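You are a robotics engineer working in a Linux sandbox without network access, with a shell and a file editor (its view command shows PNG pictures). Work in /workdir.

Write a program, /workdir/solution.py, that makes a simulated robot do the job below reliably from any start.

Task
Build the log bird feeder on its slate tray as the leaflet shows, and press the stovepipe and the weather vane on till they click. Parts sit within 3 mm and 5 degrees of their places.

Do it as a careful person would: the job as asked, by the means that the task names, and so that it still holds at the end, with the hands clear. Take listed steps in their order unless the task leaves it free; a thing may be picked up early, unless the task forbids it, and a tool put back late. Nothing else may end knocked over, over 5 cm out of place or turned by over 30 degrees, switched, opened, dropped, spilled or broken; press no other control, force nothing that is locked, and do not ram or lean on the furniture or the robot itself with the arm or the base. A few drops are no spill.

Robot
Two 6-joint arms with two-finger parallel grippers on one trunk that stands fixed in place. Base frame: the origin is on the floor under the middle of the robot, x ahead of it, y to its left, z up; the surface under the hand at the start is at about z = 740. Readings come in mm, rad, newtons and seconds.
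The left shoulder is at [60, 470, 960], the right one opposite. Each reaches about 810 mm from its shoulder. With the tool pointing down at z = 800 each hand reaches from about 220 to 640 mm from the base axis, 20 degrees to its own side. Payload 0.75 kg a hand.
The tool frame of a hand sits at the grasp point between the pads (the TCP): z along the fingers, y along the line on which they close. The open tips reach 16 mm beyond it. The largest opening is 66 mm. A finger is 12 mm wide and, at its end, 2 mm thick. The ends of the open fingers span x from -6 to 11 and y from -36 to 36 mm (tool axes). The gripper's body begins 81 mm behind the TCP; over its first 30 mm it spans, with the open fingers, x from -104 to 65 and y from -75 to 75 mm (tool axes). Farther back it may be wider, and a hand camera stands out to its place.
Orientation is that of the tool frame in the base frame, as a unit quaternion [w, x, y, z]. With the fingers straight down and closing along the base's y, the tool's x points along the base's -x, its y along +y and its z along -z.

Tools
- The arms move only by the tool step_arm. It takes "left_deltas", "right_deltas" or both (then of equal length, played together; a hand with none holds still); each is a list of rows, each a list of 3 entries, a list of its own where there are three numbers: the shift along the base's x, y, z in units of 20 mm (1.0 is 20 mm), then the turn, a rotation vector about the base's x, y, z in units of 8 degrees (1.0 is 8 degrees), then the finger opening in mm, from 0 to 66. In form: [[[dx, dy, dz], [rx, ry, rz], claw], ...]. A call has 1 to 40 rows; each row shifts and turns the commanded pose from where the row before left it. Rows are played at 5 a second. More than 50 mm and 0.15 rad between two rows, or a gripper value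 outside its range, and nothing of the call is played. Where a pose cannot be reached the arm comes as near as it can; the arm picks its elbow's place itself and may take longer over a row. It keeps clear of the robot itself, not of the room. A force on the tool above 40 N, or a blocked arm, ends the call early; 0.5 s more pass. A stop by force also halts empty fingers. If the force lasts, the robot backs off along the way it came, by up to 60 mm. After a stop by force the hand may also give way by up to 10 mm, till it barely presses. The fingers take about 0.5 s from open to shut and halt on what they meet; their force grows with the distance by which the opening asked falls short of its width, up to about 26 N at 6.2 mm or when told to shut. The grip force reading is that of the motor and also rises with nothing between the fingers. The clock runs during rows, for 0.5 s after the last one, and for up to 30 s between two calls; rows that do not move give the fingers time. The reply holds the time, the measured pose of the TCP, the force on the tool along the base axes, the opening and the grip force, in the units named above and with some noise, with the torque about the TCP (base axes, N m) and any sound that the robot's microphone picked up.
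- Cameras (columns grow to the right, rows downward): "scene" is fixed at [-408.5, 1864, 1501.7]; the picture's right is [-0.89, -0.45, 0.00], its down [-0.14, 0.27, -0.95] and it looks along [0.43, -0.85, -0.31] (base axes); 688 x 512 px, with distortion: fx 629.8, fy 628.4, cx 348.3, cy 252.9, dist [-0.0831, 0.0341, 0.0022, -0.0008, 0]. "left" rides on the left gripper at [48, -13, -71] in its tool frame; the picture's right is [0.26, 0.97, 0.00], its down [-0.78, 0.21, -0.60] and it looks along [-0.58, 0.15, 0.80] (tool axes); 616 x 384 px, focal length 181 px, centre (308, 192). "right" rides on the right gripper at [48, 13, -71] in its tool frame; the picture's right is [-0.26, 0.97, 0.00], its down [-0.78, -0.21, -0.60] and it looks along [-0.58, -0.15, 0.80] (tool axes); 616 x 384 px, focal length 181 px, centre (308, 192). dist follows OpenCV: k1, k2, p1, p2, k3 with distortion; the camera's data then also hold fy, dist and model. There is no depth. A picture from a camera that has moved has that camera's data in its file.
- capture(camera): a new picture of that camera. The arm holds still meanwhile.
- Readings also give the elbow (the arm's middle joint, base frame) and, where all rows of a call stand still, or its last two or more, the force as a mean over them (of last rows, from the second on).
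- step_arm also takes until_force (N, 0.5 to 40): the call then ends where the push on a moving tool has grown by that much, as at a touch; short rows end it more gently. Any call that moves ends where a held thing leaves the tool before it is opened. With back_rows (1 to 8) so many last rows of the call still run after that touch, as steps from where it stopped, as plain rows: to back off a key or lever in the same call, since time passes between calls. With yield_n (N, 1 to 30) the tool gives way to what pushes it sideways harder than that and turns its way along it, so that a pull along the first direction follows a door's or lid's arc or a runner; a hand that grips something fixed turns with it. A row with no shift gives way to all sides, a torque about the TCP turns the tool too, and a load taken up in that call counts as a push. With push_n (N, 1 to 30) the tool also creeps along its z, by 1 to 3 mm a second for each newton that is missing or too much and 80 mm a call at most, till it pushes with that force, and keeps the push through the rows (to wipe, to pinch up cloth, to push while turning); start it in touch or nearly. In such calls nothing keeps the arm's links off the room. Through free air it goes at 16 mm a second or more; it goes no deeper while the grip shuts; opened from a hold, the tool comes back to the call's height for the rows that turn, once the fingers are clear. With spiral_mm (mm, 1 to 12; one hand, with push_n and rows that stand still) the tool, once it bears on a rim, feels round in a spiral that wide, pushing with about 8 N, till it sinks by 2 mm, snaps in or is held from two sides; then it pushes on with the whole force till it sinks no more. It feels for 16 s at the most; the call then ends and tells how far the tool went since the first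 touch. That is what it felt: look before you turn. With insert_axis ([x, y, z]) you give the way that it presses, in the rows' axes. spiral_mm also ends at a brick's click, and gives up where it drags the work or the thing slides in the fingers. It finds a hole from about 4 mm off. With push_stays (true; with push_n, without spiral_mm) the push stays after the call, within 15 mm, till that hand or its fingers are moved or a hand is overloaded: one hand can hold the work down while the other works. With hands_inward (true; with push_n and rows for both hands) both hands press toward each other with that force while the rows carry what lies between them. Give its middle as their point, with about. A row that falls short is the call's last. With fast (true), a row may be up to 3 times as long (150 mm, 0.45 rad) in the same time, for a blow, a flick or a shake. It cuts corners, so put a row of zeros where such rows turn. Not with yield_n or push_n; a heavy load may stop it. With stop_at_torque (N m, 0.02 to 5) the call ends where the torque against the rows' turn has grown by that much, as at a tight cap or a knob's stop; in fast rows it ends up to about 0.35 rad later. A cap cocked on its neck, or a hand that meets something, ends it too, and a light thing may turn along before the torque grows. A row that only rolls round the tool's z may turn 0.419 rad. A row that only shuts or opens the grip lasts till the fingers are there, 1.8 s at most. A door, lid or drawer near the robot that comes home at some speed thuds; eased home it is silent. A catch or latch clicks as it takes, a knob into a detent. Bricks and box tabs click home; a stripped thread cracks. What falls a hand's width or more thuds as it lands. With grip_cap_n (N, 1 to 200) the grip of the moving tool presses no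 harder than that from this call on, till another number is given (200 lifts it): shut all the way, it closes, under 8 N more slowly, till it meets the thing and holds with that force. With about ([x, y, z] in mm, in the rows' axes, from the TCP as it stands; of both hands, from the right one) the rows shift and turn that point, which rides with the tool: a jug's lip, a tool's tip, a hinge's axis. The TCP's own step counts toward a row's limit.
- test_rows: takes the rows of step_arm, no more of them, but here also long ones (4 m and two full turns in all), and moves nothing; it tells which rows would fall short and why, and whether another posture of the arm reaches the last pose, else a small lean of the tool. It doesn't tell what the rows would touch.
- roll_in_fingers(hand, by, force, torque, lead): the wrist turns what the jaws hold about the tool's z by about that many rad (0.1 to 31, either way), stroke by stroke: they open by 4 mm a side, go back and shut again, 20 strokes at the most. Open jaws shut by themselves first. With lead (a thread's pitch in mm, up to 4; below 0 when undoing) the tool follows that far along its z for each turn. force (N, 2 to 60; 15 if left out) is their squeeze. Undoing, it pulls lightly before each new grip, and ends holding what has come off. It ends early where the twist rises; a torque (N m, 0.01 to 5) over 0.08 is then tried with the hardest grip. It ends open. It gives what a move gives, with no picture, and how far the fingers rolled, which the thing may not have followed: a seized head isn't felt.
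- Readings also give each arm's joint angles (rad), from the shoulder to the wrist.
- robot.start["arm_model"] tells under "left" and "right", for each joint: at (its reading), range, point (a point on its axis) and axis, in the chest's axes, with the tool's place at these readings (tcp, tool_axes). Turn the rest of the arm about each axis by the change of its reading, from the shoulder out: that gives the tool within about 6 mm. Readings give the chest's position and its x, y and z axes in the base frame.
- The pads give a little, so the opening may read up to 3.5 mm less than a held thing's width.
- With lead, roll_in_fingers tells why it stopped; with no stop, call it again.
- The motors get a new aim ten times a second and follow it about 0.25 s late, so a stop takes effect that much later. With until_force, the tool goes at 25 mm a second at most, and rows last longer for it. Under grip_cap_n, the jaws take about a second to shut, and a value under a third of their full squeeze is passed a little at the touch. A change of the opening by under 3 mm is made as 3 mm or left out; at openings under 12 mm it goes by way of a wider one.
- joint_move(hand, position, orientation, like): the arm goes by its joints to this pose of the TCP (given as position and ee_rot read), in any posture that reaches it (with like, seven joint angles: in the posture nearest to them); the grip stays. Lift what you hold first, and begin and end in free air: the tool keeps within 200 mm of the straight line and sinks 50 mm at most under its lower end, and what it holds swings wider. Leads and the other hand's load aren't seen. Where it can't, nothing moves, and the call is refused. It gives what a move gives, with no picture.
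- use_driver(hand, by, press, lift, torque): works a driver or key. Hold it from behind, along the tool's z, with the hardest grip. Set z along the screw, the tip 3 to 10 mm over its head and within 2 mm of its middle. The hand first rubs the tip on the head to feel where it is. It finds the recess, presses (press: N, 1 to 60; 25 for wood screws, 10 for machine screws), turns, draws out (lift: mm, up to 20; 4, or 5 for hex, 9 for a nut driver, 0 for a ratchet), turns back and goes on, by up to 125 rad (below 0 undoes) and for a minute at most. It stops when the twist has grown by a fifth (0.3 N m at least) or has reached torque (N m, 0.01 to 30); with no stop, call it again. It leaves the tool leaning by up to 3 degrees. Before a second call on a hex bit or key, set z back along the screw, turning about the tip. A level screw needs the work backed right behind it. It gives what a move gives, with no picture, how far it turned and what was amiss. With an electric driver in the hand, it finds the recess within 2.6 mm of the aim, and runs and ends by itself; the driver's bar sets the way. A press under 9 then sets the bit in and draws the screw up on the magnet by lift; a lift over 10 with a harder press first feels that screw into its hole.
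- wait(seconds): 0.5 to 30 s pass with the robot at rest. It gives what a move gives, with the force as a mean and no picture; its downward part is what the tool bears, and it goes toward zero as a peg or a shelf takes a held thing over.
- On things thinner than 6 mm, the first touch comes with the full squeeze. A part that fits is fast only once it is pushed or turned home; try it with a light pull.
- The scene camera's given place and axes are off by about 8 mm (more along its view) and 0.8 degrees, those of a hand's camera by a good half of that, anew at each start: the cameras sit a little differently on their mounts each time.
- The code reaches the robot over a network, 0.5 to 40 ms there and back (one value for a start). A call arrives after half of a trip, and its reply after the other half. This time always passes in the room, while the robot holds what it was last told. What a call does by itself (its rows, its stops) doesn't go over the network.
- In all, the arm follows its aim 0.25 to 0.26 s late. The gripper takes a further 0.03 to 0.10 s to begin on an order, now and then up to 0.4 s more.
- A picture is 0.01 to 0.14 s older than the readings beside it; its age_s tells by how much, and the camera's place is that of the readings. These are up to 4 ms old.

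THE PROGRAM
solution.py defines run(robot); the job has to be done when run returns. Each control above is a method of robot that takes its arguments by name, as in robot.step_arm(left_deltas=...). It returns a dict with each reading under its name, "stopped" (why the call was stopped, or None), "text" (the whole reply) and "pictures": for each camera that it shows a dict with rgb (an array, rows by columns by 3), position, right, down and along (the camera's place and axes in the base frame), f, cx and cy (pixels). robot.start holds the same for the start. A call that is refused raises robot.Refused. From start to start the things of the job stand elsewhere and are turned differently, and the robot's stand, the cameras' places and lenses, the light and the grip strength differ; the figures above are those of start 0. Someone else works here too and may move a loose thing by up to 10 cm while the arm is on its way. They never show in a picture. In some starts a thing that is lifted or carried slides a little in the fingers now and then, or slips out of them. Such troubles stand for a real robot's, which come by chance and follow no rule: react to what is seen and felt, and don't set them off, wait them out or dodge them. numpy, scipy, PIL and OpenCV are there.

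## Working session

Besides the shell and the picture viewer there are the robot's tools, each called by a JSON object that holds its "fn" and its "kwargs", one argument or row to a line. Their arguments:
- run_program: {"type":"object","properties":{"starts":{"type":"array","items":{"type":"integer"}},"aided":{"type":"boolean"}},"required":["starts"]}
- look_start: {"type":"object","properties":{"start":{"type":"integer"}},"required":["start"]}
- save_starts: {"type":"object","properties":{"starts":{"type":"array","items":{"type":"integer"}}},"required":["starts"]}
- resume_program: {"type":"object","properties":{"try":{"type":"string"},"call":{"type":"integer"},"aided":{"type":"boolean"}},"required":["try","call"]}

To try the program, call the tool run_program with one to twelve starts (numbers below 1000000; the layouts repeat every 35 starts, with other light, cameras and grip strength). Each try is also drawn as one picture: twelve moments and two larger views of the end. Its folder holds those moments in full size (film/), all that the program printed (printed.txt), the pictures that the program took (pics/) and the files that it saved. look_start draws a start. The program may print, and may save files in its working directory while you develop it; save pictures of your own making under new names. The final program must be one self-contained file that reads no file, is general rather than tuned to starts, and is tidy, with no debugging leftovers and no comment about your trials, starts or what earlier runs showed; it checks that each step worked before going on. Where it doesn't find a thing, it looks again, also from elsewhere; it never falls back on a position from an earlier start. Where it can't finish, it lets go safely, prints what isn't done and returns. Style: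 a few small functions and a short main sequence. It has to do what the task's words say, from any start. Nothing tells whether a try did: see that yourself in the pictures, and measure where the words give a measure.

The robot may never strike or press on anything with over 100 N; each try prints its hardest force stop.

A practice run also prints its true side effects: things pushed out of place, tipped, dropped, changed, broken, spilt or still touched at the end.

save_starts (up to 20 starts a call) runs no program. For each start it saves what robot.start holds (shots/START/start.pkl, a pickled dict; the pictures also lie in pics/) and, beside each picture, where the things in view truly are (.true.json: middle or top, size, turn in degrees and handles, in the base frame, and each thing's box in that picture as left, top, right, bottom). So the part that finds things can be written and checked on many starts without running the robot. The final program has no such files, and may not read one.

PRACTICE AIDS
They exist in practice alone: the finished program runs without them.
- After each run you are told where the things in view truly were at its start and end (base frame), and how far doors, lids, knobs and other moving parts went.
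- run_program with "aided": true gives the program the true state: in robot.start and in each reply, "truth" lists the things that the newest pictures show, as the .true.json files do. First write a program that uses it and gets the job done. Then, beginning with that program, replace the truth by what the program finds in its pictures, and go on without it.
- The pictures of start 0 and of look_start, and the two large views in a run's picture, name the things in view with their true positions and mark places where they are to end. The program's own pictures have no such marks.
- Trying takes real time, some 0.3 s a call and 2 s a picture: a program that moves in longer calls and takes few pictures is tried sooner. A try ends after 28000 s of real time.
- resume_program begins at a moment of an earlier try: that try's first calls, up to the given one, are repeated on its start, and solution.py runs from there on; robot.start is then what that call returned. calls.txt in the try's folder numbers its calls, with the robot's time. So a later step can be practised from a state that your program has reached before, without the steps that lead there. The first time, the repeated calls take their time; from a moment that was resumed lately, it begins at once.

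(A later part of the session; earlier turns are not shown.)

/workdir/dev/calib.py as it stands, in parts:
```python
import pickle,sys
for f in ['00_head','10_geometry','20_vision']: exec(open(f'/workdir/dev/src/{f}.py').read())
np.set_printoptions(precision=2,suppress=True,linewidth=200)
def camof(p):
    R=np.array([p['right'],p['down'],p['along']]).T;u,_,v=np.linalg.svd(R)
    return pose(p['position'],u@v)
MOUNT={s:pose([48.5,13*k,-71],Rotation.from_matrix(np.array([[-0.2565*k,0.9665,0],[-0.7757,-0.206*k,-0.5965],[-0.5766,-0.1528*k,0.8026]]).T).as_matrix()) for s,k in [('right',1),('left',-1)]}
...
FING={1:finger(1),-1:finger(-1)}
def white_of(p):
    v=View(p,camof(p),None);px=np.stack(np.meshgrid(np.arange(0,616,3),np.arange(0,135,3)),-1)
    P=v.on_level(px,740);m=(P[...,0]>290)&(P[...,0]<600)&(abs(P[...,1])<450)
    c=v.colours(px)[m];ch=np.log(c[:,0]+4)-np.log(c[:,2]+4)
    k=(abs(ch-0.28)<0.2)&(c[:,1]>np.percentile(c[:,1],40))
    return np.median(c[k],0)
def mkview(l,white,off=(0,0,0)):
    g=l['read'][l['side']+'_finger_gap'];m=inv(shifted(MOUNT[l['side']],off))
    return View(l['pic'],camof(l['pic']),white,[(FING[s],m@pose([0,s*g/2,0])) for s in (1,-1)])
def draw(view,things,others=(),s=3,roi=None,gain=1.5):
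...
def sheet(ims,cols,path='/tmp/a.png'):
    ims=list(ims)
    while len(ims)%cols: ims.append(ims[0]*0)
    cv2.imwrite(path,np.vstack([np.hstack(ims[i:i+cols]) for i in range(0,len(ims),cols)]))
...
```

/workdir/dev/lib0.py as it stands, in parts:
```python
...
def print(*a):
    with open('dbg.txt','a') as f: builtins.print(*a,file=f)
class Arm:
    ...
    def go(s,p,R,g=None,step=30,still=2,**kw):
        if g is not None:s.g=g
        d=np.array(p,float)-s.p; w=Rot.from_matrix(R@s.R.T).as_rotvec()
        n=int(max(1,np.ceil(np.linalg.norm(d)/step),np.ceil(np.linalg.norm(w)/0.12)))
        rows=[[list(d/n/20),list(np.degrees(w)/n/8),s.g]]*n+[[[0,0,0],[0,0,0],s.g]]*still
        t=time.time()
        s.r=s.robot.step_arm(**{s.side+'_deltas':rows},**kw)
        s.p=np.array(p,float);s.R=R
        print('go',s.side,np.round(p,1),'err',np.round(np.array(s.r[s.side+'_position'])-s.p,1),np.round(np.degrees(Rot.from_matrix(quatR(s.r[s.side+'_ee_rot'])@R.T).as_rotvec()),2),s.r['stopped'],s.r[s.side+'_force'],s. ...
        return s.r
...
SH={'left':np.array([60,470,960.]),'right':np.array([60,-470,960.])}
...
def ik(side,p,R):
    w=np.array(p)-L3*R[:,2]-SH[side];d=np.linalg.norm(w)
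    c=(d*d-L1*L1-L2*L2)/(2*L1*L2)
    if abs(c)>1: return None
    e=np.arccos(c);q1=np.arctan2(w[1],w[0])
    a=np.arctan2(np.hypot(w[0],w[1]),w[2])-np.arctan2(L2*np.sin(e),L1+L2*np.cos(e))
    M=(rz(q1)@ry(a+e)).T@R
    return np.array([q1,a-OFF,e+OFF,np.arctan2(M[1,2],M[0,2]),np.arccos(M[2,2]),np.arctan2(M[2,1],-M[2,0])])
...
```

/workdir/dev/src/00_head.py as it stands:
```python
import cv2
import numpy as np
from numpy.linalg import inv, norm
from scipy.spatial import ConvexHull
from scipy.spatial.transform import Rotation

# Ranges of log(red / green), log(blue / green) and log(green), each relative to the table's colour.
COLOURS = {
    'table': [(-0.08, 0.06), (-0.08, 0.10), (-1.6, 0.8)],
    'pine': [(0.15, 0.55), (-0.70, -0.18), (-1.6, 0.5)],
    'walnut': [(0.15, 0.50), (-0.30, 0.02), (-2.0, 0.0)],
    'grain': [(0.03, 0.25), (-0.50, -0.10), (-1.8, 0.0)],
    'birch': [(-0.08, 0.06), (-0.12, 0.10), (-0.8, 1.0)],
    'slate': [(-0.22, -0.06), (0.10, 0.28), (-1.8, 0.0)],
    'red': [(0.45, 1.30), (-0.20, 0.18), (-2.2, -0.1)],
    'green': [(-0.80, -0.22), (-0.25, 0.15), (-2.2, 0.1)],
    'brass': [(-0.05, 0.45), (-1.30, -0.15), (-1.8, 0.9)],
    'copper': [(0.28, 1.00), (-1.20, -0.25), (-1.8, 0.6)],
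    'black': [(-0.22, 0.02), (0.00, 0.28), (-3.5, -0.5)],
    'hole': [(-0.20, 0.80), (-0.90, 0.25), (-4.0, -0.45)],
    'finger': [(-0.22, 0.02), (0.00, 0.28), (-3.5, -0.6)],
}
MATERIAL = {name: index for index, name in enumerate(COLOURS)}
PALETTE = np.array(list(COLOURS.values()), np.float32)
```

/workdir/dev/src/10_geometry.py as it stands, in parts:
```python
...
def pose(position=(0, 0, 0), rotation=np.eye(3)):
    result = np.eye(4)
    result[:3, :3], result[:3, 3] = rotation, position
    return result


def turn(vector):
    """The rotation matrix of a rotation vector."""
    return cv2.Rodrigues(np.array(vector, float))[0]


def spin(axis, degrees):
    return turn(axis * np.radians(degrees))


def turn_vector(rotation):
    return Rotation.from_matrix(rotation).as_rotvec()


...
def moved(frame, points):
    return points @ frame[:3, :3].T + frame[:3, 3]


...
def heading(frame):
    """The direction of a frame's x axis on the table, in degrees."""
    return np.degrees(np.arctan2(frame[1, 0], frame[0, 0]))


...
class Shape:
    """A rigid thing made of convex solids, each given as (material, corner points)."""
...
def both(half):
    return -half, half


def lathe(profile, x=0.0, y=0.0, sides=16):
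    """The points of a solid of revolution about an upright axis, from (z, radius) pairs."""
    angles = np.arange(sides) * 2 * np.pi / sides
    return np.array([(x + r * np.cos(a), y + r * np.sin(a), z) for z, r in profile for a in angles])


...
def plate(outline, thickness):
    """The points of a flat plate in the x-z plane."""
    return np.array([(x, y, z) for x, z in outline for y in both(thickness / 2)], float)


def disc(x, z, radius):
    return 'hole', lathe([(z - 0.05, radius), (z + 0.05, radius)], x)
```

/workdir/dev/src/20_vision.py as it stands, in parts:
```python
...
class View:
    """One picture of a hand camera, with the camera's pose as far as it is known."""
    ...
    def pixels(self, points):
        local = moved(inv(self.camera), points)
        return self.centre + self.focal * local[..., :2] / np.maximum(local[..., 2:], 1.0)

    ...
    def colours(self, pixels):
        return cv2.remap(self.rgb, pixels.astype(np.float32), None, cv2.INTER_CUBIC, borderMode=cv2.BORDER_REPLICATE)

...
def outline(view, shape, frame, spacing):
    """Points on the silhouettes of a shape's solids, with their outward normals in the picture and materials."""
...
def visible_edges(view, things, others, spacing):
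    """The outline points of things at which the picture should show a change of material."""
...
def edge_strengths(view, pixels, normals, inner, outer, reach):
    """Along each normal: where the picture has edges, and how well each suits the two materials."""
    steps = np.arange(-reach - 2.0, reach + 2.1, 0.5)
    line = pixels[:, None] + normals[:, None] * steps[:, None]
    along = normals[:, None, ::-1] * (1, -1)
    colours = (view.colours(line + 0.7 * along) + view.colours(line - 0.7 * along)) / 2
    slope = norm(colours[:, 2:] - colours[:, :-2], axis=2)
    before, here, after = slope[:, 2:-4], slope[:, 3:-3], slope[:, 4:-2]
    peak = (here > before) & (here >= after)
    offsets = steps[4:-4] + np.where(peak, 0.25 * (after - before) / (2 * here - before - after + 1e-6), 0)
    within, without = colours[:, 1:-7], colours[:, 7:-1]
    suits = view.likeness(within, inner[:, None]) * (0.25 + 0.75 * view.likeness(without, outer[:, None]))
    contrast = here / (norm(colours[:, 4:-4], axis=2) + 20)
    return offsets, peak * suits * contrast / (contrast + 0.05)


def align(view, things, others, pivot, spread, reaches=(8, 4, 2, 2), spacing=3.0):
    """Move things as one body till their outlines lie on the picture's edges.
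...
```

```bash
cd /workdir/dev; cat > src/15_parts.py <<'EOF'
# ---------------------------------------------------------------- the parts, as measured

def log_solids(wood, hole):
    """A notched log along x with a hole on either side of its middle."""
    core = rod([(-hole - 14, 11.8), (hole + 14, 11.8)], 2.7)
    core[:, 2] = np.where(abs(core[:, 2]) > 5.5, np.sign(core[:, 2]) * 6, core[:, 2])
    solids = [(wood, core), (wood, rod([(14 - hole, 11.8), (hole - 14, 11.8)], 2.7))]
    for end in (1, -1):
        solids.append((wood, rod([(end * (hole + x), r) for x, r in [(14, 11.8), (21, 11.8), (22, 10.8)]], 2.7)))
        solids.append(('grain', rod([(end * (hole + x), 10.5) for x in (22, 22.05)], 2.7)))
        solids.append(disc(end * hole, 6, 3.4))
    return solids


def gable_solids(paint, pin):
    face = [(-30, 8), (30, 8), (30, 38.5), (7, 53), (-7, 53), (-30, 38.5)]
    spike = lathe([(53, pin), (85.5, pin), (87, pin - 1)])
    return log_solids('pine', 45) + [(paint, plate(face, 11.8)), ('brass', spike)]


def roof_solids():
    """The origin is on top of the ridge beam, and x runs from the small hole to the large one."""
    slope = [(12, -20.6), (73, -61.7), (69.5, -66), (12, -26.6)]
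    solids = [('pine', box(both(66), both(12), (-22, 0))), disc(-35, 0, 4.3), disc(35, 0, 6.25)]
    return solids + [('green', np.array([(x, side * y, z) for x in both(66) for y, z in slope])) for side in (1, -1)]


def vane_solids():
    """The origin is at the mouth of the socket, and x points to the fish's head."""
    body = [(19.3, 37.2), (11.6, 43), (-0.3, 44.7), (-12.8, 37.2), (-0.8, 29.6), (12.1, 31.4)]
    tail = [(-12.3, 37.2), (-20.6, 43.4), (-20.6, 29.6)]
    solids = lathe([(0, 8), (17.7, 8)]), lathe([(17.7, 1.9), (30.6, 1.9)], sides=8), plate(body, 1.6), plate(tail, 1.6)
    return [('copper', points) for points in solids]


def pipe_solids():
    profiles = [(0, 9), (30.5, 9)], [(30.5, 6), (33.4, 6)], [(33.4, 13), (34, 13), (42.5, 0.5)]
    return [('black', lathe(profile)) for profile in profiles]


def tray_solids():
    """The origin is on top of the slate, and x points away from the red rail."""
    solids = [('slate', box(both(72), both(105), (-11.5, 0))),
              ('red', box((-72, -64), both(80), (0, 8))), ('pine', box((66, 72), both(80), (0, 8)))]
    cradle = [box((48, 64), (82, 104), (0, 16)), box((59, 64), (82, 104), (16, 24.5)),
              box((48, 59), (82, 86), (16, 24.5)), box((48, 59), (100, 104), (16, 24.5))]
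    for x, y in [(1, 1), (1, -1), (-1, 1), (-1, -1)]:
        solids.append(('brass', lathe([(0, 2.5), (91.5, 2.5), (93.3, 1)], 35 * x, 45 * y)))
        solids += [('pine', block * (x, y, 1)) for block in cradle]
    return solids


SHAPES = {name: Shape(solids) for name, solids in {
    'tray': tray_solids(),
    'perch': [('birch', rod([(-58, 5.3), (-57.3, 6), (57.3, 6), (58, 5.3)], 2, 16))],
    'long log': log_solids('pine', 45),
    'short log': log_solids('walnut', 35),
    'red gable': gable_solids('red', 3),
    'green gable': gable_solids('green', 5),
    'roof': roof_solids(),
    'vane': vane_solids(),
    'pipe': pipe_solids(),
}.items()}
EOF
sed -i "s/for f in \['00_head','10_geometry','20_vision'\]/for f in ['00_head','10_geometry','15_parts','20_vision']/" calib.py
cat > err1.py <<'EOF'
exec(open('/workdir/dev/calib.py').read())
def truth_things(L):
    T={}
    for l in L:
        for t in l['truth'] or []:
            if 'log' in t['name'] or 'gable' in t['name']: T[(t['name'],tuple(t['centre']))]=(SHAPES[t['name']],pose(t['centre'][:2]+[752],spin(Z,t['yaw'])))
    return list(T.values())
out={}
for s,tp in [(0,(512,5)),(37,(450,50)),(52,(462,-20))]:
    L=pickle.load(open(f'/workdir/runs/011_start{s}/log.pkl','rb'));st=pickle.load(open(f'/workdir/shots/{s%35}/start.pkl','rb'))
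    things=truth_things(L);W={side:np.median([white_of(l['pic']) for l in L if l['side']==side],0) for side in ('left','right')}
    res=[];trays=[]
    for l in L:
        v=mkview(l,W[l['side']]);cam0=v.camera.copy()
        m,f=align(v,things,[],cam0,np.array([8,8,8,3,3,3.]),(20,12,8,4,2),spacing=4);v.camera=inv(m)@cam0
        F=pose([*tp,751.5]);m2,f2=align(v,[(SHAPES['tray'],F)],things,F,np.array([20,20,2,.5,.5,4.]),(20,12,8,4,2));F=m2@F
        res.append((v,cam0,f));trays.append([*F[:3,3],heading(F),f,f2])
    trays=np.array(trays);g=(trays[:,4]>.7)&(trays[:,5]>.7);tm=np.median(trays[g],0);print(s,g.sum(),tm,np.median(abs(trays[g]-tm),0))
    F=pose(tm[:3],spin(Z,tm[3]));out[s]=[]
    for l,(v,cam0,f) in zip(L,res):
        best=None
        for c in (v.camera.copy(),cam0):
            v.camera=c;m,f=align(v,things+[(SHAPES['tray'],F)],[],c,np.array([8,8,8,3,3,3.]),(12,8,4,2,2),spacing=4)
            if best is None or f>best[0]: best=(f,inv(m)@c)
        out[s].append(dict(side=l['side'],read=cam0,true=best[1],f=best[0],u=l['u'],u0=l['u0'],r=l['read']))
    print(np.round([o['f'] for o in out[s]],2))
pickle.dump(out,open('/workdir/dev/err1.pkl','wb'))
EOF
time python err1.py
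```

```text
0 51 [505.01   0.06 754.17  -0.02   0.93   0.82] [0.25 0.44 0.67 0.05 0.03 0.04]
[0.89 0.91 0.89 0.9  0.89 0.93 0.94 0.85 0.89 0.93 0.83 0.93 0.92 0.9  0.92 0.87 0.92 0.88 0.88 0.91 0.92 0.88 0.75 0.87 0.92 0.92 0.89 0.87 0.86 0.86 0.91 0.86 0.81 0.87 0.81 0.9  0.89 0.91 0.87
 0.86 0.77 0.77 0.8  0.9  0.78 0.8  0.84 0.85 0.78 0.75 0.88 0.84 0.84 0.85 0.88 0.84 0.93 0.86 0.73 0.89]
37 52 [455.21  50.18 753.91   0.     0.91   0.8 ] [0.29 0.53 0.59 0.07 0.03 0.05]
[0.86 0.85 0.28 0.83 0.91 0.85 0.87 0.88 0.82 0.84 0.82 0.9  0.84 0.82 0.84 0.49 0.87 0.88 0.87 0.9  0.81 0.84 0.81 0.78 0.89 0.89 0.86 0.7  0.75 0.84 0.9  0.88 0.91 0.84 0.88 0.91 0.89 0.94 0.86
 0.93 0.8  0.82 0.85 0.82 0.85 0.81 0.91 0.9  0.83 0.83 0.89 0.9  0.89 0.87 0.92 0.88 0.86 0.9  0.91 0.86]
52 55 [454.88   0.18 753.71  -0.05   0.9    0.9 ] [0.27 0.28 0.64 0.06 0.05 0.05]
[0.89 0.88 0.85 0.86 0.75 0.91 0.81 0.95 0.79 0.9  0.78 0.88 0.86 0.88 0.92 0.77 0.94 0.91 0.88 0.87 0.91 0.89 0.8  0.89 0.83 0.85 0.92 0.91 0.8  0.78 0.95 0.86 0.93 0.92 0.89 0.86 0.93 0.96 0.91
 0.96 0.9  0.84 0.29 0.95 0.86 0.91 0.94 0.92 0.91 0.41 0.86 0.9  0.94 0.9  0.94 0.84 0.94 0.94 0.9  0.93]
real	1m33.326s
user	2m44.092s
sys	0m0.883s
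```

```bash
cd /workdir/dev; cat > err2.py <<'EOF'
exec(open('/workdir/dev/calib.py').read())
import lib0
out=pickle.load(open('/workdir/dev/err1.pkl','rb'))
def jac(side,q,at):
    rz,ry=lib0.rz,lib0.ry
    A=rz(q[0])@ry(q[1]+lib0.OFF);B=rz(q[0])@ry(q[1]+q[2]);C=B@rz(q[3]);R=C@ry(q[4])
    s=lib0.SH[side];e=s+lib0.L1*A[:,2];w=e+lib0.L2*B[:,2]
    ax=[(Z,s),(A[:,1],s),(A[:,1],e),(B[:,2],w),(C[:,1],w),(R[:,2],w)]
    J=np.array([np.r_[np.cross(a,at-p),a] for a,p in ax]).T
    hand=w+110*R[:,2]
    masses=[((s+e)/2,1.2,1),((e+w)/2,0.9,2),(hand,0.9,5)]
    tq=np.array([sum(m*np.cross(c-p,-Z)@a for c,m,lv in masses if lv>=j) for j,(a,p) in enumerate(ax)])*9.81e-3
    return J,tq
for s in out:
  for side in ('left','right'):
    D=[o for o in out[s] if o['side']==side and o['f']>0.74]
    E=[];Js=[];T=[];Ms=[];Q=[];S=[]
    for o in D:
        tool=o['read']@inv(MOUNT[side]);q=lib0.ik(side,tool[:3,3],tool[:3,:3]);at=o['read'][:3,3]
        E.append(np.r_[o['true'][:3,3]-at,turn_vector(o['true'][:3,:3]@o['read'][:3,:3].T)]);J,tq=jac(side,q,at);Js.append(J);T.append(tq);Q.append(q)
        M=np.zeros((6,6));M[:3,:3]=M[3:,3:]=tool[:3,:3];Ms.append(M);S.append(np.sign(o['u']-o['u0']))
    E=np.array(E);w=np.array([1,1,1,200,200,200.])
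    def rep(name,cols,show=False):
        A=np.vstack([c*w[:,None] for c in cols]);b=(E*w).ravel();x=np.linalg.lstsq(A.T@A+1e-3*np.eye(A.shape[1]),A.T@b,rcond=None)[0];r=((b-A@x).reshape(-1,6)/w)
        print(' ',name,np.sqrt((r[:,:3]**2).mean(0)),np.degrees(np.sqrt((r[:,3:]**2).mean(0))))
        if show: print('     mount',x[:3],np.degrees(x[3:6]),'rest',np.degrees(x[6:]))
    print(s,side,len(D),'raw',np.sqrt((E[:,:3]**2).mean(0)),np.degrees(np.sqrt((E[:,3:]**2).mean(0))),'mean',E[:,:3].mean(0))
    rep('mount',Ms)
    rep('+off',[np.hstack([M,J[:,:5]]) for M,J in zip(Ms,Js)],1)
    rep('+sag',[np.hstack([M,J[:,:5],(J*t)[:,1:5]]) for M,J,t in zip(Ms,Js,T)],1)
    rep('+sin',[np.hstack([M,J[:,:5],(J*t)[:,1:5],J*np.sin(q),J*np.cos(q)]) for M,J,t,q in zip(Ms,Js,T,Q)])
    rep('+dir',[np.hstack([M,J[:,:5],(J*t)[:,1:5],J*sg,(J*np.sign(t))[:,3:5]]) for M,J,t,sg in zip(Ms,Js,T,S)],1)
EOF
python err2.py
```

```text
0 left 30 raw [4.9  4.69 2.94] [1.1  1.16 1.06] mean [ 0.38 -0.31  1.68]
  mount [1.23 0.95 1.54] [1.1  0.64 0.48]
  +off [0.93 1.1  0.78] [0.16 0.21 0.13]
     mount [ 3.17 -6.62 -2.24] [-0.42  0.62 -1.83] rest [-0.28  0.36 -0.49  1.38  0.56]
  +sag [0.9  1.13 0.6 ] [0.18 0.19 0.13]
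     mount [ 3.17 -6.65 -2.34] [-0.41  0.61 -1.81] rest [-0.28  0.61  0.15  1.37  0.55 -0.03 -0.16 -0.07  0.13]
  +sin [0.75 0.93 0.58] [0.18 0.19 0.16]
  +dir [0.83 1.12 0.6 ] [0.18 0.19 0.13]
     mount [ 3.18 -6.7  -2.72] [-0.41  0.61 -1.8 ] rest [-0.29  0.68 -0.01  1.36  0.51 -0.03 -0.12 -0.06  0.06 -0.04  0.01  0.01 -0.   -0.03  0.01 -0.01 -0.01]
0 right 29 raw [5.15 4.81 6.52] [1.33 0.44 1.69] mean [ 3.36  0.03 -5.99]
  mount [2.04 0.87 1.56] [1.02 0.5  0.44]
  +off [1.   1.11 1.19] [0.16 0.26 0.16]
     mount [-4.2  -4.2   6.71] [-0.19  0.36 -1.47] rest [ 0.01  0.42 -0.77 -0.86  1.16]
  +sag [0.93 1.16 0.87] [0.19 0.24 0.15]
     mount [-4.25 -4.22  6.35] [-0.22  0.32 -1.49] rest [ 0.01  0.89 -0.75 -0.83  1.11 -0.05 -0.02 -0.02  0.27]
  +sin [0.86 0.8  0.85] [0.16 0.22 0.19]
  +dir [0.87 1.04 0.83] [0.18 0.23 0.17]
     mount [-4.4  -4.24  6.19] [-0.22  0.31 -1.5 ] rest [-0.    0.95 -1.33 -0.83  1.1  -0.05  0.11 -0.11  0.11 -0.05  0.1   0.17 -0.03  0.08 -0.03  0.02  0.08]
37 left 27 raw [6.76 8.63 3.21] [3.94 2.44 2.39] mean [-4.46 -7.4   1.  ]
  mount [4.54 6.43 3.95] [3.56 2.28 1.46]
  +off [1.53 1.38 1.79] [0.43 0.25 0.29]
     mount [ 2.6  -8.2  -3.58] [ 0.17 -0.17 -1.02] rest [-1.93  0.82 -1.01  4.95  0.76]
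  +sag [1.66 1.29 1.51] [0.36 0.34 0.23]
     mount [ 2.62 -8.23 -4.22] [ 0.18 -0.15 -1.04] rest [-1.96  1.18 -2.01  5.05  0.61 -0.04  0.25 -0.57  0.48]
  +sin [0.87 1.   1.48] [0.29 0.3  0.26]
  +dir [1.64 1.32 1.42] [0.34 0.29 0.21]
     mount [ 2.69 -8.32 -4.41] [ 0.2  -0.14 -1.04] rest [-1.98  1.06 -2.08  5.06  0.62 -0.02  0.27 -0.67  1.22 -0.04 -0.02  0.13  0.01  0.19 -0.    0.04 -0.15]
37 right 30 raw [1.26 1.78 4.82] [0.39 0.6  0.9 ] mean [-0.05  1.23 -4.76]
  mount [1.3  0.61 0.74] [0.25 0.36 0.17]
  +off [0.6  0.44 0.53] [0.09 0.1  0.08]
     mount [0.15 1.15 4.95] [-0.13  0.05 -0.68] rest [ 0.2  -0.17  0.3  -0.5  -0.16]
  +sag [0.6  0.42 0.51] [0.09 0.1  0.08]
     mount [0.15 1.14 4.95] [-0.12  0.05 -0.68] rest [ 0.2  -0.24 -0.33 -0.51 -0.14  0.01  0.16 -0.01 -0.16]
  +sin [0.56 0.4  0.5 ] [0.08 0.09 0.08]
  +dir [0.59 0.42 0.5 ] [0.09 0.1  0.08]
     mount [0.16 1.14 4.96] [-0.12  0.06 -0.68] rest [ 0.2  -0.27 -0.45 -0.51 -0.13  0.01  0.19  0.03 -0.19  0.   -0.03 -0.02 -0.   -0.02  0.02 -0.02 -0.01]
52 left 30 raw [10.31 10.1  13.09] [0.74 0.46 0.49] mean [  0.78  -6.91 -12.26]
  mount [2.77 2.52 0.9 ] [0.61 0.32 0.33]
  +off [0.66 0.79 0.57] [0.11 0.15 0.09]
     mount [-12.36  -0.53  14.61] [-0.42  0.29 -0.56] rest [-0.58  0.01 -0.12  0.83  0.27]
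  +sag [0.65 0.79 0.53] [0.13 0.12 0.08]
     mount [-12.36  -0.51  14.9 ] [-0.41  0.29 -0.57] rest [-0.57 -0.11 -0.11  0.79  0.29  0.01 -0.    0.28  0.12]
  +sin [0.66 0.72 0.51] [0.13 0.12 0.08]
  +dir [0.64 0.79 0.5 ] [0.13 0.12 0.07]
     mount [-12.34  -0.52  14.92] [-0.41  0.3  -0.57] rest [-0.57 -0.15 -0.05  0.79  0.29  0.02 -0.02  0.26  0.26  0.   -0.02  0.01  0.02  0.04 -0.03  0.02 -0.02]
52 right 28 raw [6.74 4.56 2.5 ] [4.11 1.65 1.13] mean [-5.66 -0.98  0.36]
  mount [5.52 1.94 3.09] [4.06 1.69 1.11]
  +off [2.62 3.7  2.78] [0.39 0.29 0.32]
     mount [-3.82 -4.32  4.32] [-0.04 -0.33 -1.58] rest [-0.3  -1.88  2.37  3.56 -3.29]
  +sag [2.46 3.55 1.6 ] [0.52 0.3  0.22]
     mount [-3.73 -4.17  5.86] [ 0.01 -0.26 -1.55] rest [-0.29 -3.19  1.83  3.53 -3.05  0.13  0.15  1.21 -0.76]
  +sin [1.79 1.67 1.43] [0.43 0.32 0.48]
  +dir [2.52 2.9  1.56] [0.54 0.35 0.3 ]
     mount [-3.38 -4.14  6.6 ] [ 0.03 -0.22 -1.57] rest [-0.29 -3.28  2.96  3.57 -3.12  0.12 -0.1   1.55 -0.72  0.15 -0.16 -0.26  0.09  0.07  0.09 -0.08  0.06]
```

```bash
cd /workdir/dev; cat > fin1.py <<'EOF'
exec(open('/workdir/dev/calib.py').read())
CAL={(0,'left'):([3.17,-6.62,-2.24],[-0.42,0.62,-1.83]),(0,'right'):([-4.2,-4.2,6.5],[-0.19,0.36,-1.47]),(37,'left'):([2.6,-8.2,-3.9],[0.17,-0.17,-1.02]),(37,'right'):([0.15,1.15,4.95],[-0.13,0.05,-0.68]),(52,'left'):([-12.36,-0.53,14.7],[-0.42,0.29,-0.56]),(52,'right'):([-3.8,-4.3,5],[-0.04,-0.3,-1.58])}
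def mount(s,side):
    t,r=CAL[s,side];return pose(MOUNT[side][:3,3]+t,turn(np.radians(r))@MOUNT[side][:3,:3])
if __name__=='__main__':
  ims=[]
  for (s,side) in CAL:
    L=pickle.load(open(f'/workdir/runs/011_start{s}/log.pkl','rb'));l=[l for l in L if l['side']==side][0]
    r=l['read'];tool=pose(r[side+'_position'],Rotation.from_quat(np.roll(r[side+'_ee_rot'],-1)).as_matrix());m=inv(tool)@camof(l['pic'])
    print(s,side,m[:3,3],np.degrees(turn_vector(m[:3,:3]@MOUNT[side][:3,:3].T)),l['pic']['f'],l['pic']['cx'],l['pic']['cy'])
    im=np.median([x['pic']['rgb'] for x in L if x['side']==side],0)
    im=np.clip((im[...,::-1]/255.)**0.6*400,0,255).astype(np.uint8);k=1.25;im=cv2.resize(im,None,fx=k,fy=k)
    v=View(l['pic'],mount(s,side),None)
    for sg in (1,-1):
        pts=outline(v,FING[sg],pose([0,33*sg,0]),4)[0]
        for p in v.pixels(pts): cv2.circle(im,tuple(((p+.5)*k).astype(int)),1,(0,255,0),-1)
    ims.append(im[100:][::-1,::-1])
  sheet(ims,2)
EOF
python fin1.py
```

```text
0 left [ 48.26 -14.17 -70.81] [-0.1  -0.02  0.08] 181.0 308.0 192.0
0 right [ 46.98  13.23 -71.38] [ 0.13  0.14 -0.17] 181.0 308.0 192.0
37 left [ 47.23 -11.55 -71.7 ] [ 0.01 -0.03 -0.02] 181.0 308.0 192.0
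37 right [ 49.41  12.7  -70.09] [ 0.   -0.1   0.02] 181.0 308.0 192.0
52 left [ 47.18 -11.43 -71.54] [-0.09 -0.13  0.05] 181.0 308.0 192.0
52 right [ 49.23  12.93 -70.13] [ 0.05  0.02 -0.09] 181.0 308.0 192.0
```

View /tmp/a.png

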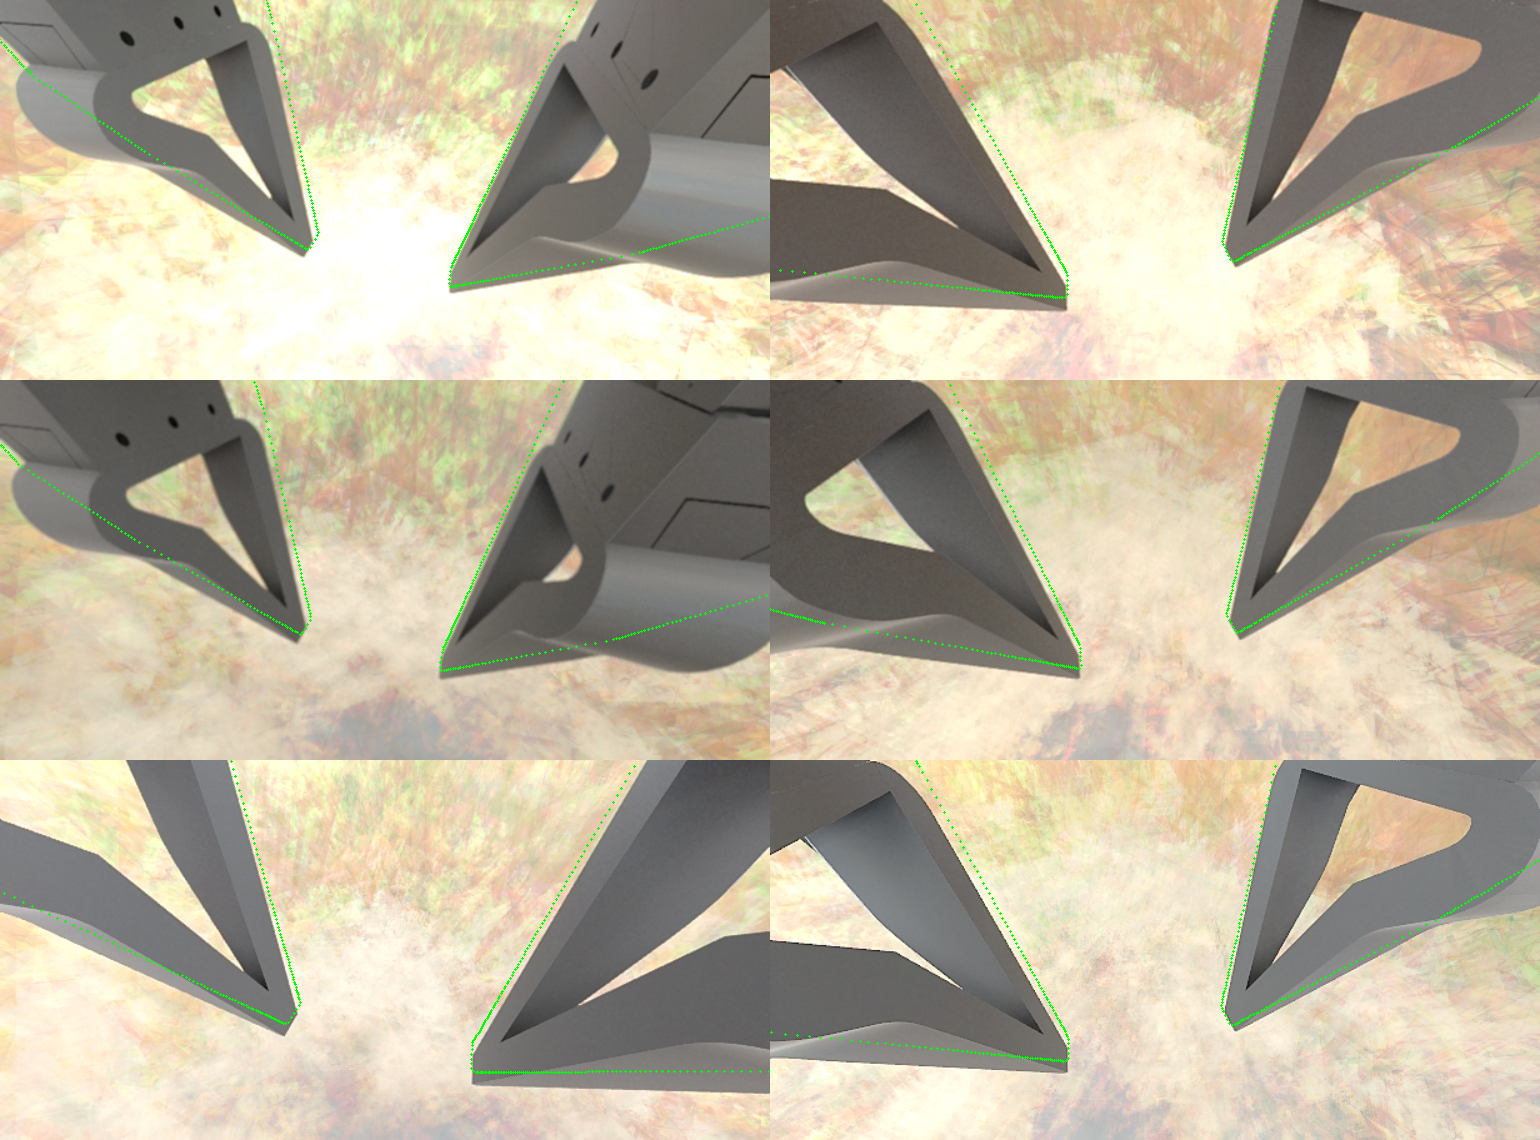

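```bash
cd /workdir/dev; cat > fin2.py <<'EOF'
from fin1 import *
from scipy.optimize import least_squares
import os
if not os.path.exists('fin_med.pkl'):
    D=[]
    for (s,side) in CAL:
        L=pickle.load(open(f'/workdir/runs/011_start{s}/log.pkl','rb'));ls=[l for l in L if l['side']==side]
        im=np.percentile([x['pic']['rgb'] for x in ls],60,axis=0)
        D.append((dict(ls[0]['pic'],rgb=im),mount(s,side),np.median([white_of(l['pic']) for l in ls],0),np.median([l['read'][side+'_finger_gap'] for l in ls])))
    pickle.dump(D,open('fin_med.pkl','wb'))
D=pickle.load(open('fin_med.pkl','rb'))
def tip(P,gap):
    s=[]
    for k in (1,-1):
        pts=[(P['a0'],P['e0'],P['z']),(P['a1'],P['e0'],P['z']),(P['a0'],P['e0']+1.5,P['z']),(P['a1'],P['e0']+1.5,P['z']),
             (P['c0'],P['e'],-20),(P['c1'],P['e'],-20),(P['c0'],15,-20),(P['c1'],P['g'],-20)]
        s.append(('black',(np.array(pts)+(0,gap/2,0))*(1,k,1)))
    return s
P=dict(a0=-4.5,a1=8,z=16,e0=0,c0=-15,c1=17,e=3,g=14)
free=list(P);views=[View(p,m,w) for p,m,w,g in D];frames=[np.eye(4) for d in D]
for reach in (8,6,4,3,2,2,2):
    shape=Shape(tip(P,66));V0=shape.corners;dV=[(np.vstack([p for _,p in tip({**P,k:P[k]+0.01},66)])-V0)/0.01 for k in free]
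    n=len(free);H=np.eye(n+36)*1e-3;g=np.zeros(n+36)
    for i,v in enumerate(views):
        F=frames[i];points,normals,inner,outer,weight,owner,ends,share=visible_edges(v,[(shape,F)],[],1.0)
        local=moved(inv(F),points);weight=weight*(local[:,2]>-12)
        off,st=edge_strengths(v,v.pixels(points),normals,inner*0+MATERIAL['finger'],outer,reach)
        tr=st/(1+(off/(reach/2))**2)**2;b=tr.argmax(1);r=np.arange(len(b));e=off[r,b];w=tr[r,b]*weight
        seen=moved(inv(v.camera),points);pull=np.column_stack([normals,-np.sum(normals*seen[:,:2],1)/seen[:,2]])*v.focal/seen[:,2:]@v.camera[:3,:3].T
        J=np.zeros((len(e),len(H)))
        for k,d in enumerate(dV): J[:,k]=np.sum(pull*(d[ends[:,0]]*(1-share)+d[ends[:,1]]*share),1)
        c=v.camera[:3,3];J[:,n+6*i:n+6*i+6]=np.hstack([pull,np.cross(points-c,pull)])
        H+=J.T*w@J;g+=J.T*w@e;K=np.diag([1/.7**2]*3+[1/np.radians(.1)**2]*3);sl=slice(n+6*i,n+6*i+6)
        H[sl,sl]+=K;g[sl]-=K@np.r_[moved(F,c)-c,turn_vector(F[:3,:3])]
        if reach==2: print(round(np.sqrt(np.sum(w*e*e)/w.sum()),2),round(w.sum()/weight.sum(),2),moved(F,c)-c,end=' | ')
    x=np.linalg.solve(H,g)
    for k,d in zip(free,x): P[k]+=d
    for i,v in enumerate(views): t=x[n+6*i:n+6*i+6];c=v.camera[:3,3];frames[i]=pose(c+t[:3],turn(t[3:]))@pose(-c)@frames[i]
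    print({k:round(float(v),2) for k,v in P.items()})
print(np.sqrt(np.diag(inv(H)))[:n])
sh=Shape(tip(P,66));sheet([draw(v,[(sh,f)],s=2,roi=(108,110,508,300),gain=2.0) for v,f in zip(views,frames)],2)
EOF
python fin2.py
```

```text
{'a0': -1.95, 'a1': 7.72, 'z': 17.03, 'e0': 0.68, 'c0': -14.87, 'c1': 16.76, 'e': 3.98, 'g': 15.82}
{'a0': -1.03, 'a1': 8.48, 'z': 16.27, 'e0': 0.24, 'c0': -13.42, 'c1': 17.5, 'e': 3.41, 'g': 12.99}
{'a0': -0.4, 'a1': 9.22, 'z': 15.06, 'e0': -0.22, 'c0': -12.62, 'c1': 17.75, 'e': 3.0, 'g': 11.99}
{'a0': -0.22, 'a1': 9.49, 'z': 14.67, 'e0': -0.36, 'c0': -12.39, 'c1': 17.75, 'e': 2.88, 'g': 11.67}
0.35 0.66 [ 0.3   0.12 -0.29] | 0.27 0.56 [-0.49  1.27 -1.39] | 0.29 0.71 [ 0.64 -0.03  0.45] | 0.25 0.78 [0.26 0.71 0.41] | 0.19 0.83 [-0.49 -0.64  1.46] | 0.27 0.68 [-0.22  0.63 -0.41] | {'a0': -0.4, 'a1': 9.42, 'z': 15.0, 'e0': -0.23, 'c0': -12.58, 'c1': 17.81, 'e': 3.0, 'g': 11.24}
0.36 0.64 [ 0.32  0.24 -0.18] | 0.25 0.56 [-0.46  1.24 -1.4 ] | 0.3 0.7 [0.68 0.08 0.5 ] | 0.26 0.76 [0.21 0.68 0.39] | 0.18 0.84 [-0.46 -0.59  1.42] | 0.27 0.66 [-0.29  0.64 -0.55] | {'a0': -0.7, 'a1': 9.23, 'z': 15.52, 'e0': -0.02, 'c0': -12.99, 'c1': 17.81, 'e': 3.21, 'g': 11.04}
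0.35 0.64 [ 0.34  0.39 -0.03] | 0.25 0.57 [-0.44  1.2  -1.42] | 0.3 0.69 [0.69 0.21 0.59] | 0.26 0.75 [0.15 0.61 0.34] | 0.17 0.84 [-0.4  -0.51  1.36] | 0.27 0.66 [-0.33  0.63 -0.71] | {'a0': -0.86, 'a1': 9.13, 'z': 15.81, 'e0': 0.1, 'c0': -13.14, 'c1': 17.87, 'e': 3.3, 'g': 10.68}
[0.87 0.7  1.47 0.58 1.35 0.46 0.71 1.18]
```

View /tmp/a.png

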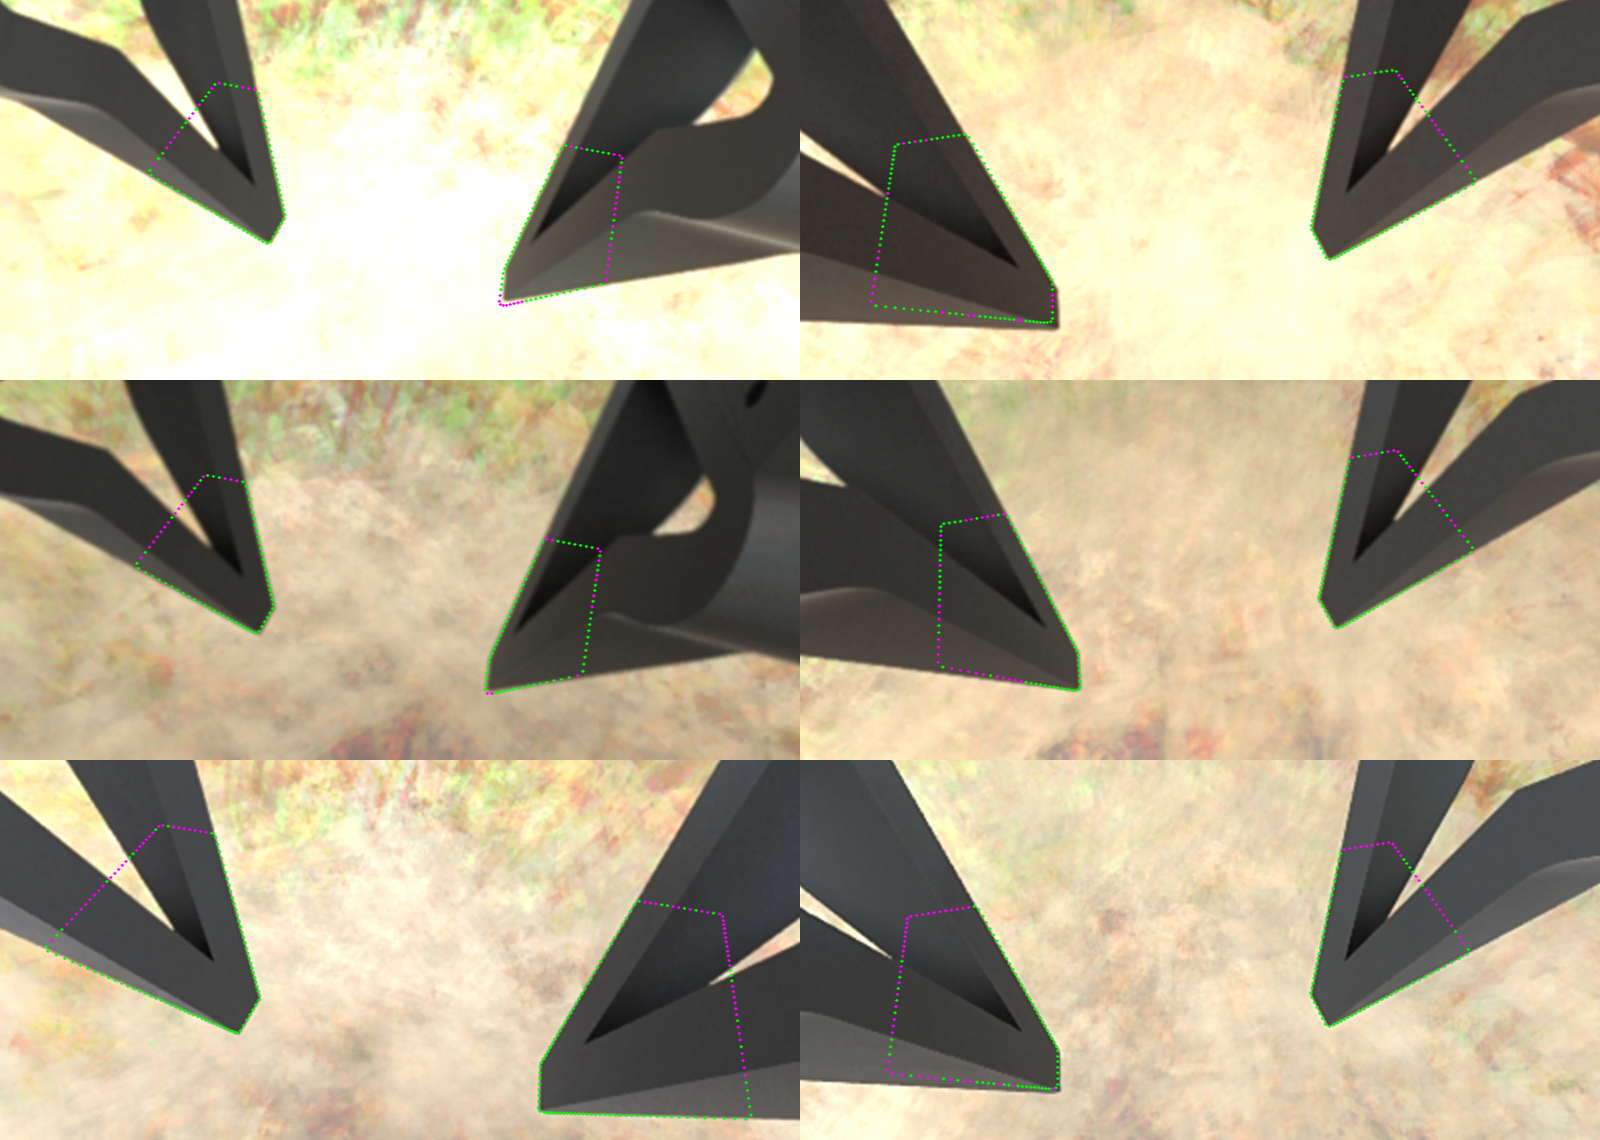

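```bash
cd /workdir/dev; python - <<'EOF'
s=open('src/20_vision.py').read()
s=s.replace("""    contrast = here / (norm(colours[:, 4:-4], axis=2) + 20)
    return offsets, peak * suits * contrast / (contrast + 0.05)""","""    contrast = (here / (norm(colours[:, 4:-4], axis=2) + 50)) ** 2
    return offsets, peak * suits * contrast / (contrast + 0.05 ** 2)""")
open('src/20_vision.py','w').write(s)
s=open('src/00_head.py').read()
s=s.replace("'finger': [(-0.22, 0.02), (0.00, 0.28), (-3.5, -0.6)]","'finger': [(-0.25, 0.15), (-0.10, 0.35), (-3.5, -0.4)]")
s=s.replace("'black': [(-0.22, 0.02), (0.00, 0.28), (-3.5, -0.5)]","'black': [(-0.25, 0.05), (-0.02, 0.32), (-3.5, -0.6)]")
open('src/00_head.py','w').write(s)
EOF
sed -i 's/for reach in (8,6,4,3,2,2,2)/for reach in (8,8,8,6,6,4,3,2,2,2,2,2)/; s/P=dict(a0=-4.5,a1=8,z=16,e0=0,c0=-15,c1=17,e=3,g=14)/P=dict(a0=-1,a1=9.3,z=16,e0=0,c0=-13,c1=19,e=3.3,g=11)/' fin2.py; python fin2.py | tail -3
```

```text
0.34 0.73 [ 0.21  0.33 -0.71] | 0.3 0.57 [0.09 1.12 1.39] | 0.3 0.78 [ 0.54  0.13 -0.18] | 0.25 0.83 [-0.05  0.67 -0.48] | 0.18 0.92 [-0.63 -0.57  0.59] | 0.42 0.6 [-0.17  0.53 -0.44] | {'a0': -0.7, 'a1': 9.28, 'z': 16.71, 'e0': 0.09, 'c0': -13.15, 'c1': 18.3, 'e': 3.32, 'g': 11.06}
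0.32 0.74 [ 0.18  0.44 -0.72] | 0.28 0.59 [0.13 1.09 1.48] | 0.29 0.79 [ 0.52  0.26 -0.17] | 0.25 0.82 [-0.08  0.6  -0.59] | 0.18 0.91 [-0.61 -0.5   0.41] | 0.37 0.6 [-0.16  0.53 -0.29] | {'a0': -0.86, 'a1': 9.13, 'z': 17.14, 'e0': 0.22, 'c0': -13.44, 'c1': 18.3, 'e': 3.47, 'g': 11.16}
[0.87 0.7  1.49 0.58 1.35 0.45 0.7  1.15]
```

View /tmp/a.png

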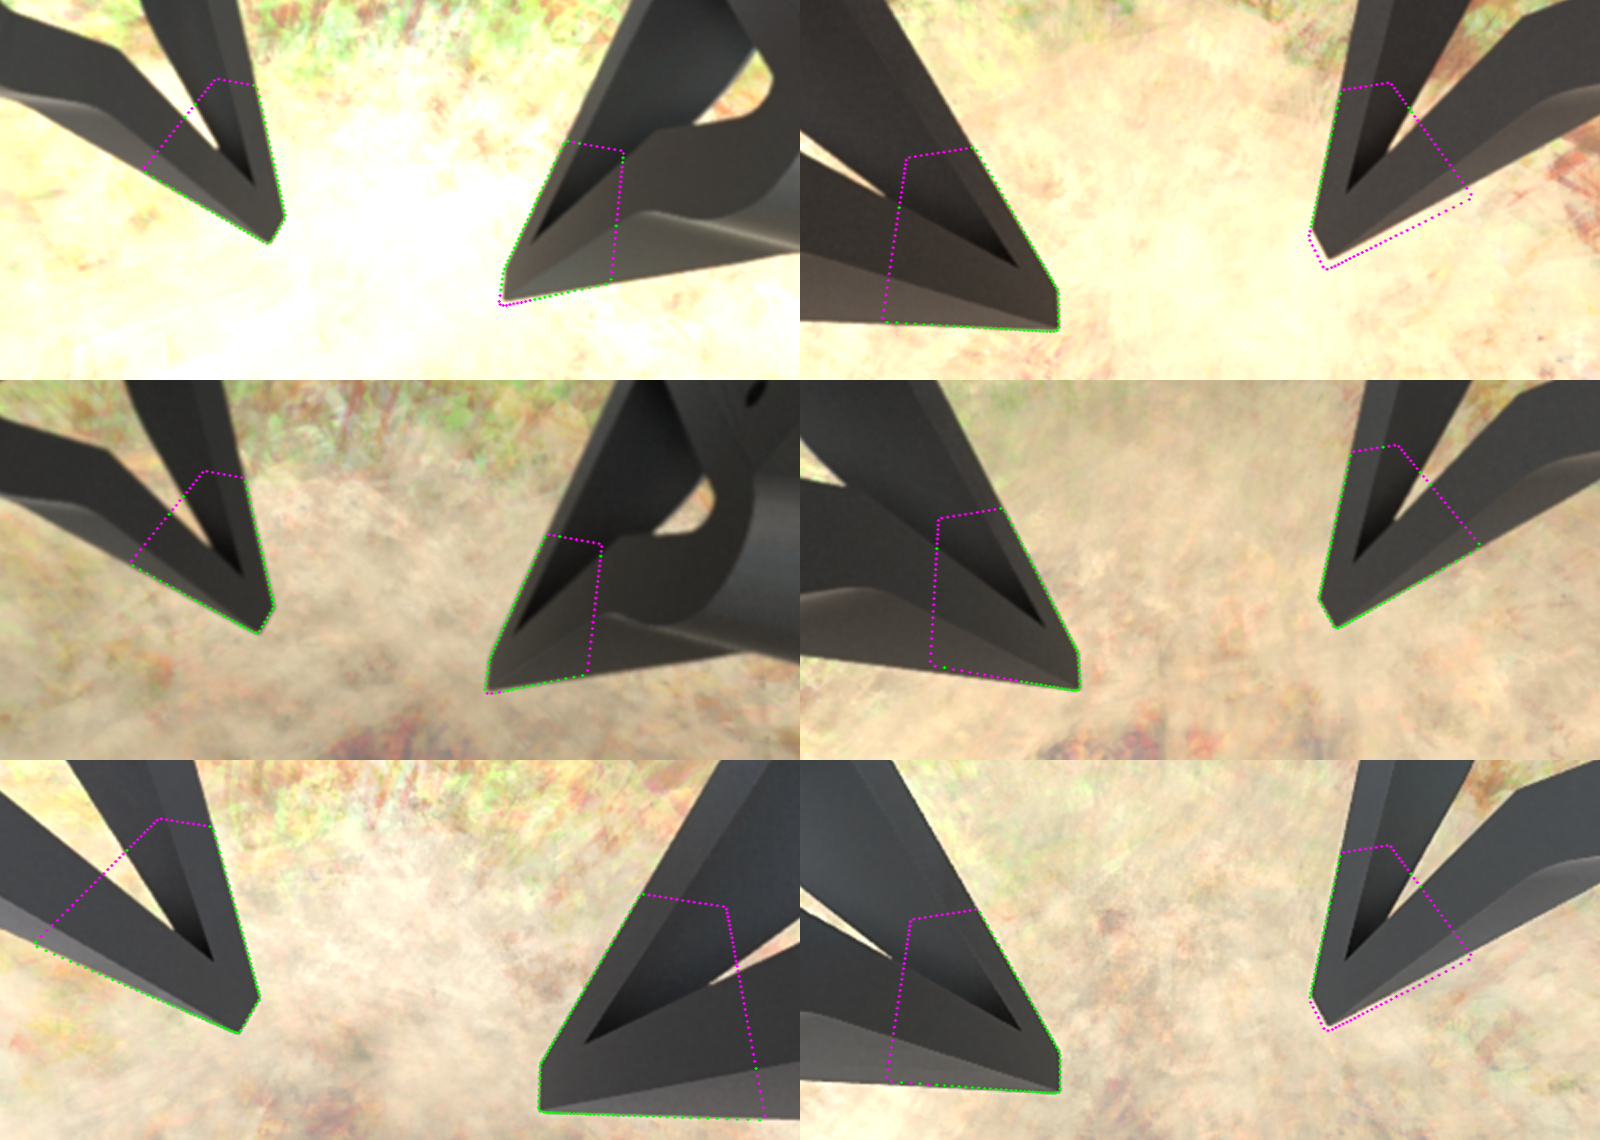

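```bash
cd /workdir/dev; python - <<'EOF'
s=open('fin2.py').read()
s=s.replace("K=np.diag([1/.7**2]*3+[1/np.radians(.1)**2]*3);","gz=np.r_[np.cross(Z,c),Z]*np.radians(2);K=inv(np.diag([.7**2]*3+[np.radians(.1)**2]*3)+np.outer(gz,gz));")
s=s.replace("moved(F,c)-c,end","moved(F,c)-c,np.degrees(turn_vector(F[:3,:3])),end")
open('fin2.py','w').write(s)
EOF
python fin2.py | tail -2
```

```text
0.1 0.95 [-0.63 -0.98 -0.33] [-0.01 -0.02 -1.5 ] | 0.08 0.97 [ 0.32 -1.3  -0.36] [-0.   -0.   -1.93] | 0.14 0.92 [-0.09 -0.61  0.47] [-0.01 -0.02 -1.1 ] | 0.08 0.97 [ 0.09 -0.22 -0.25] [-0.01 -0.02 -0.56] | 0.12 0.94 [-0.21 -0.62  1.08] [ 0.04  0.05 -0.48] | 0.12 0.96 [ 0.13 -1.03 -0.6 ] [-0.01  0.   -1.32] | {'a0': -1.68, 'a1': 8.48, 'z': 17.54, 'e0': 0.67, 'c0': -14.79, 'c1': 16.18, 'e': 4.15, 'g': 18.13}
[0.87 0.7  1.47 0.58 1.35 0.5  0.7  1.4 ]
```

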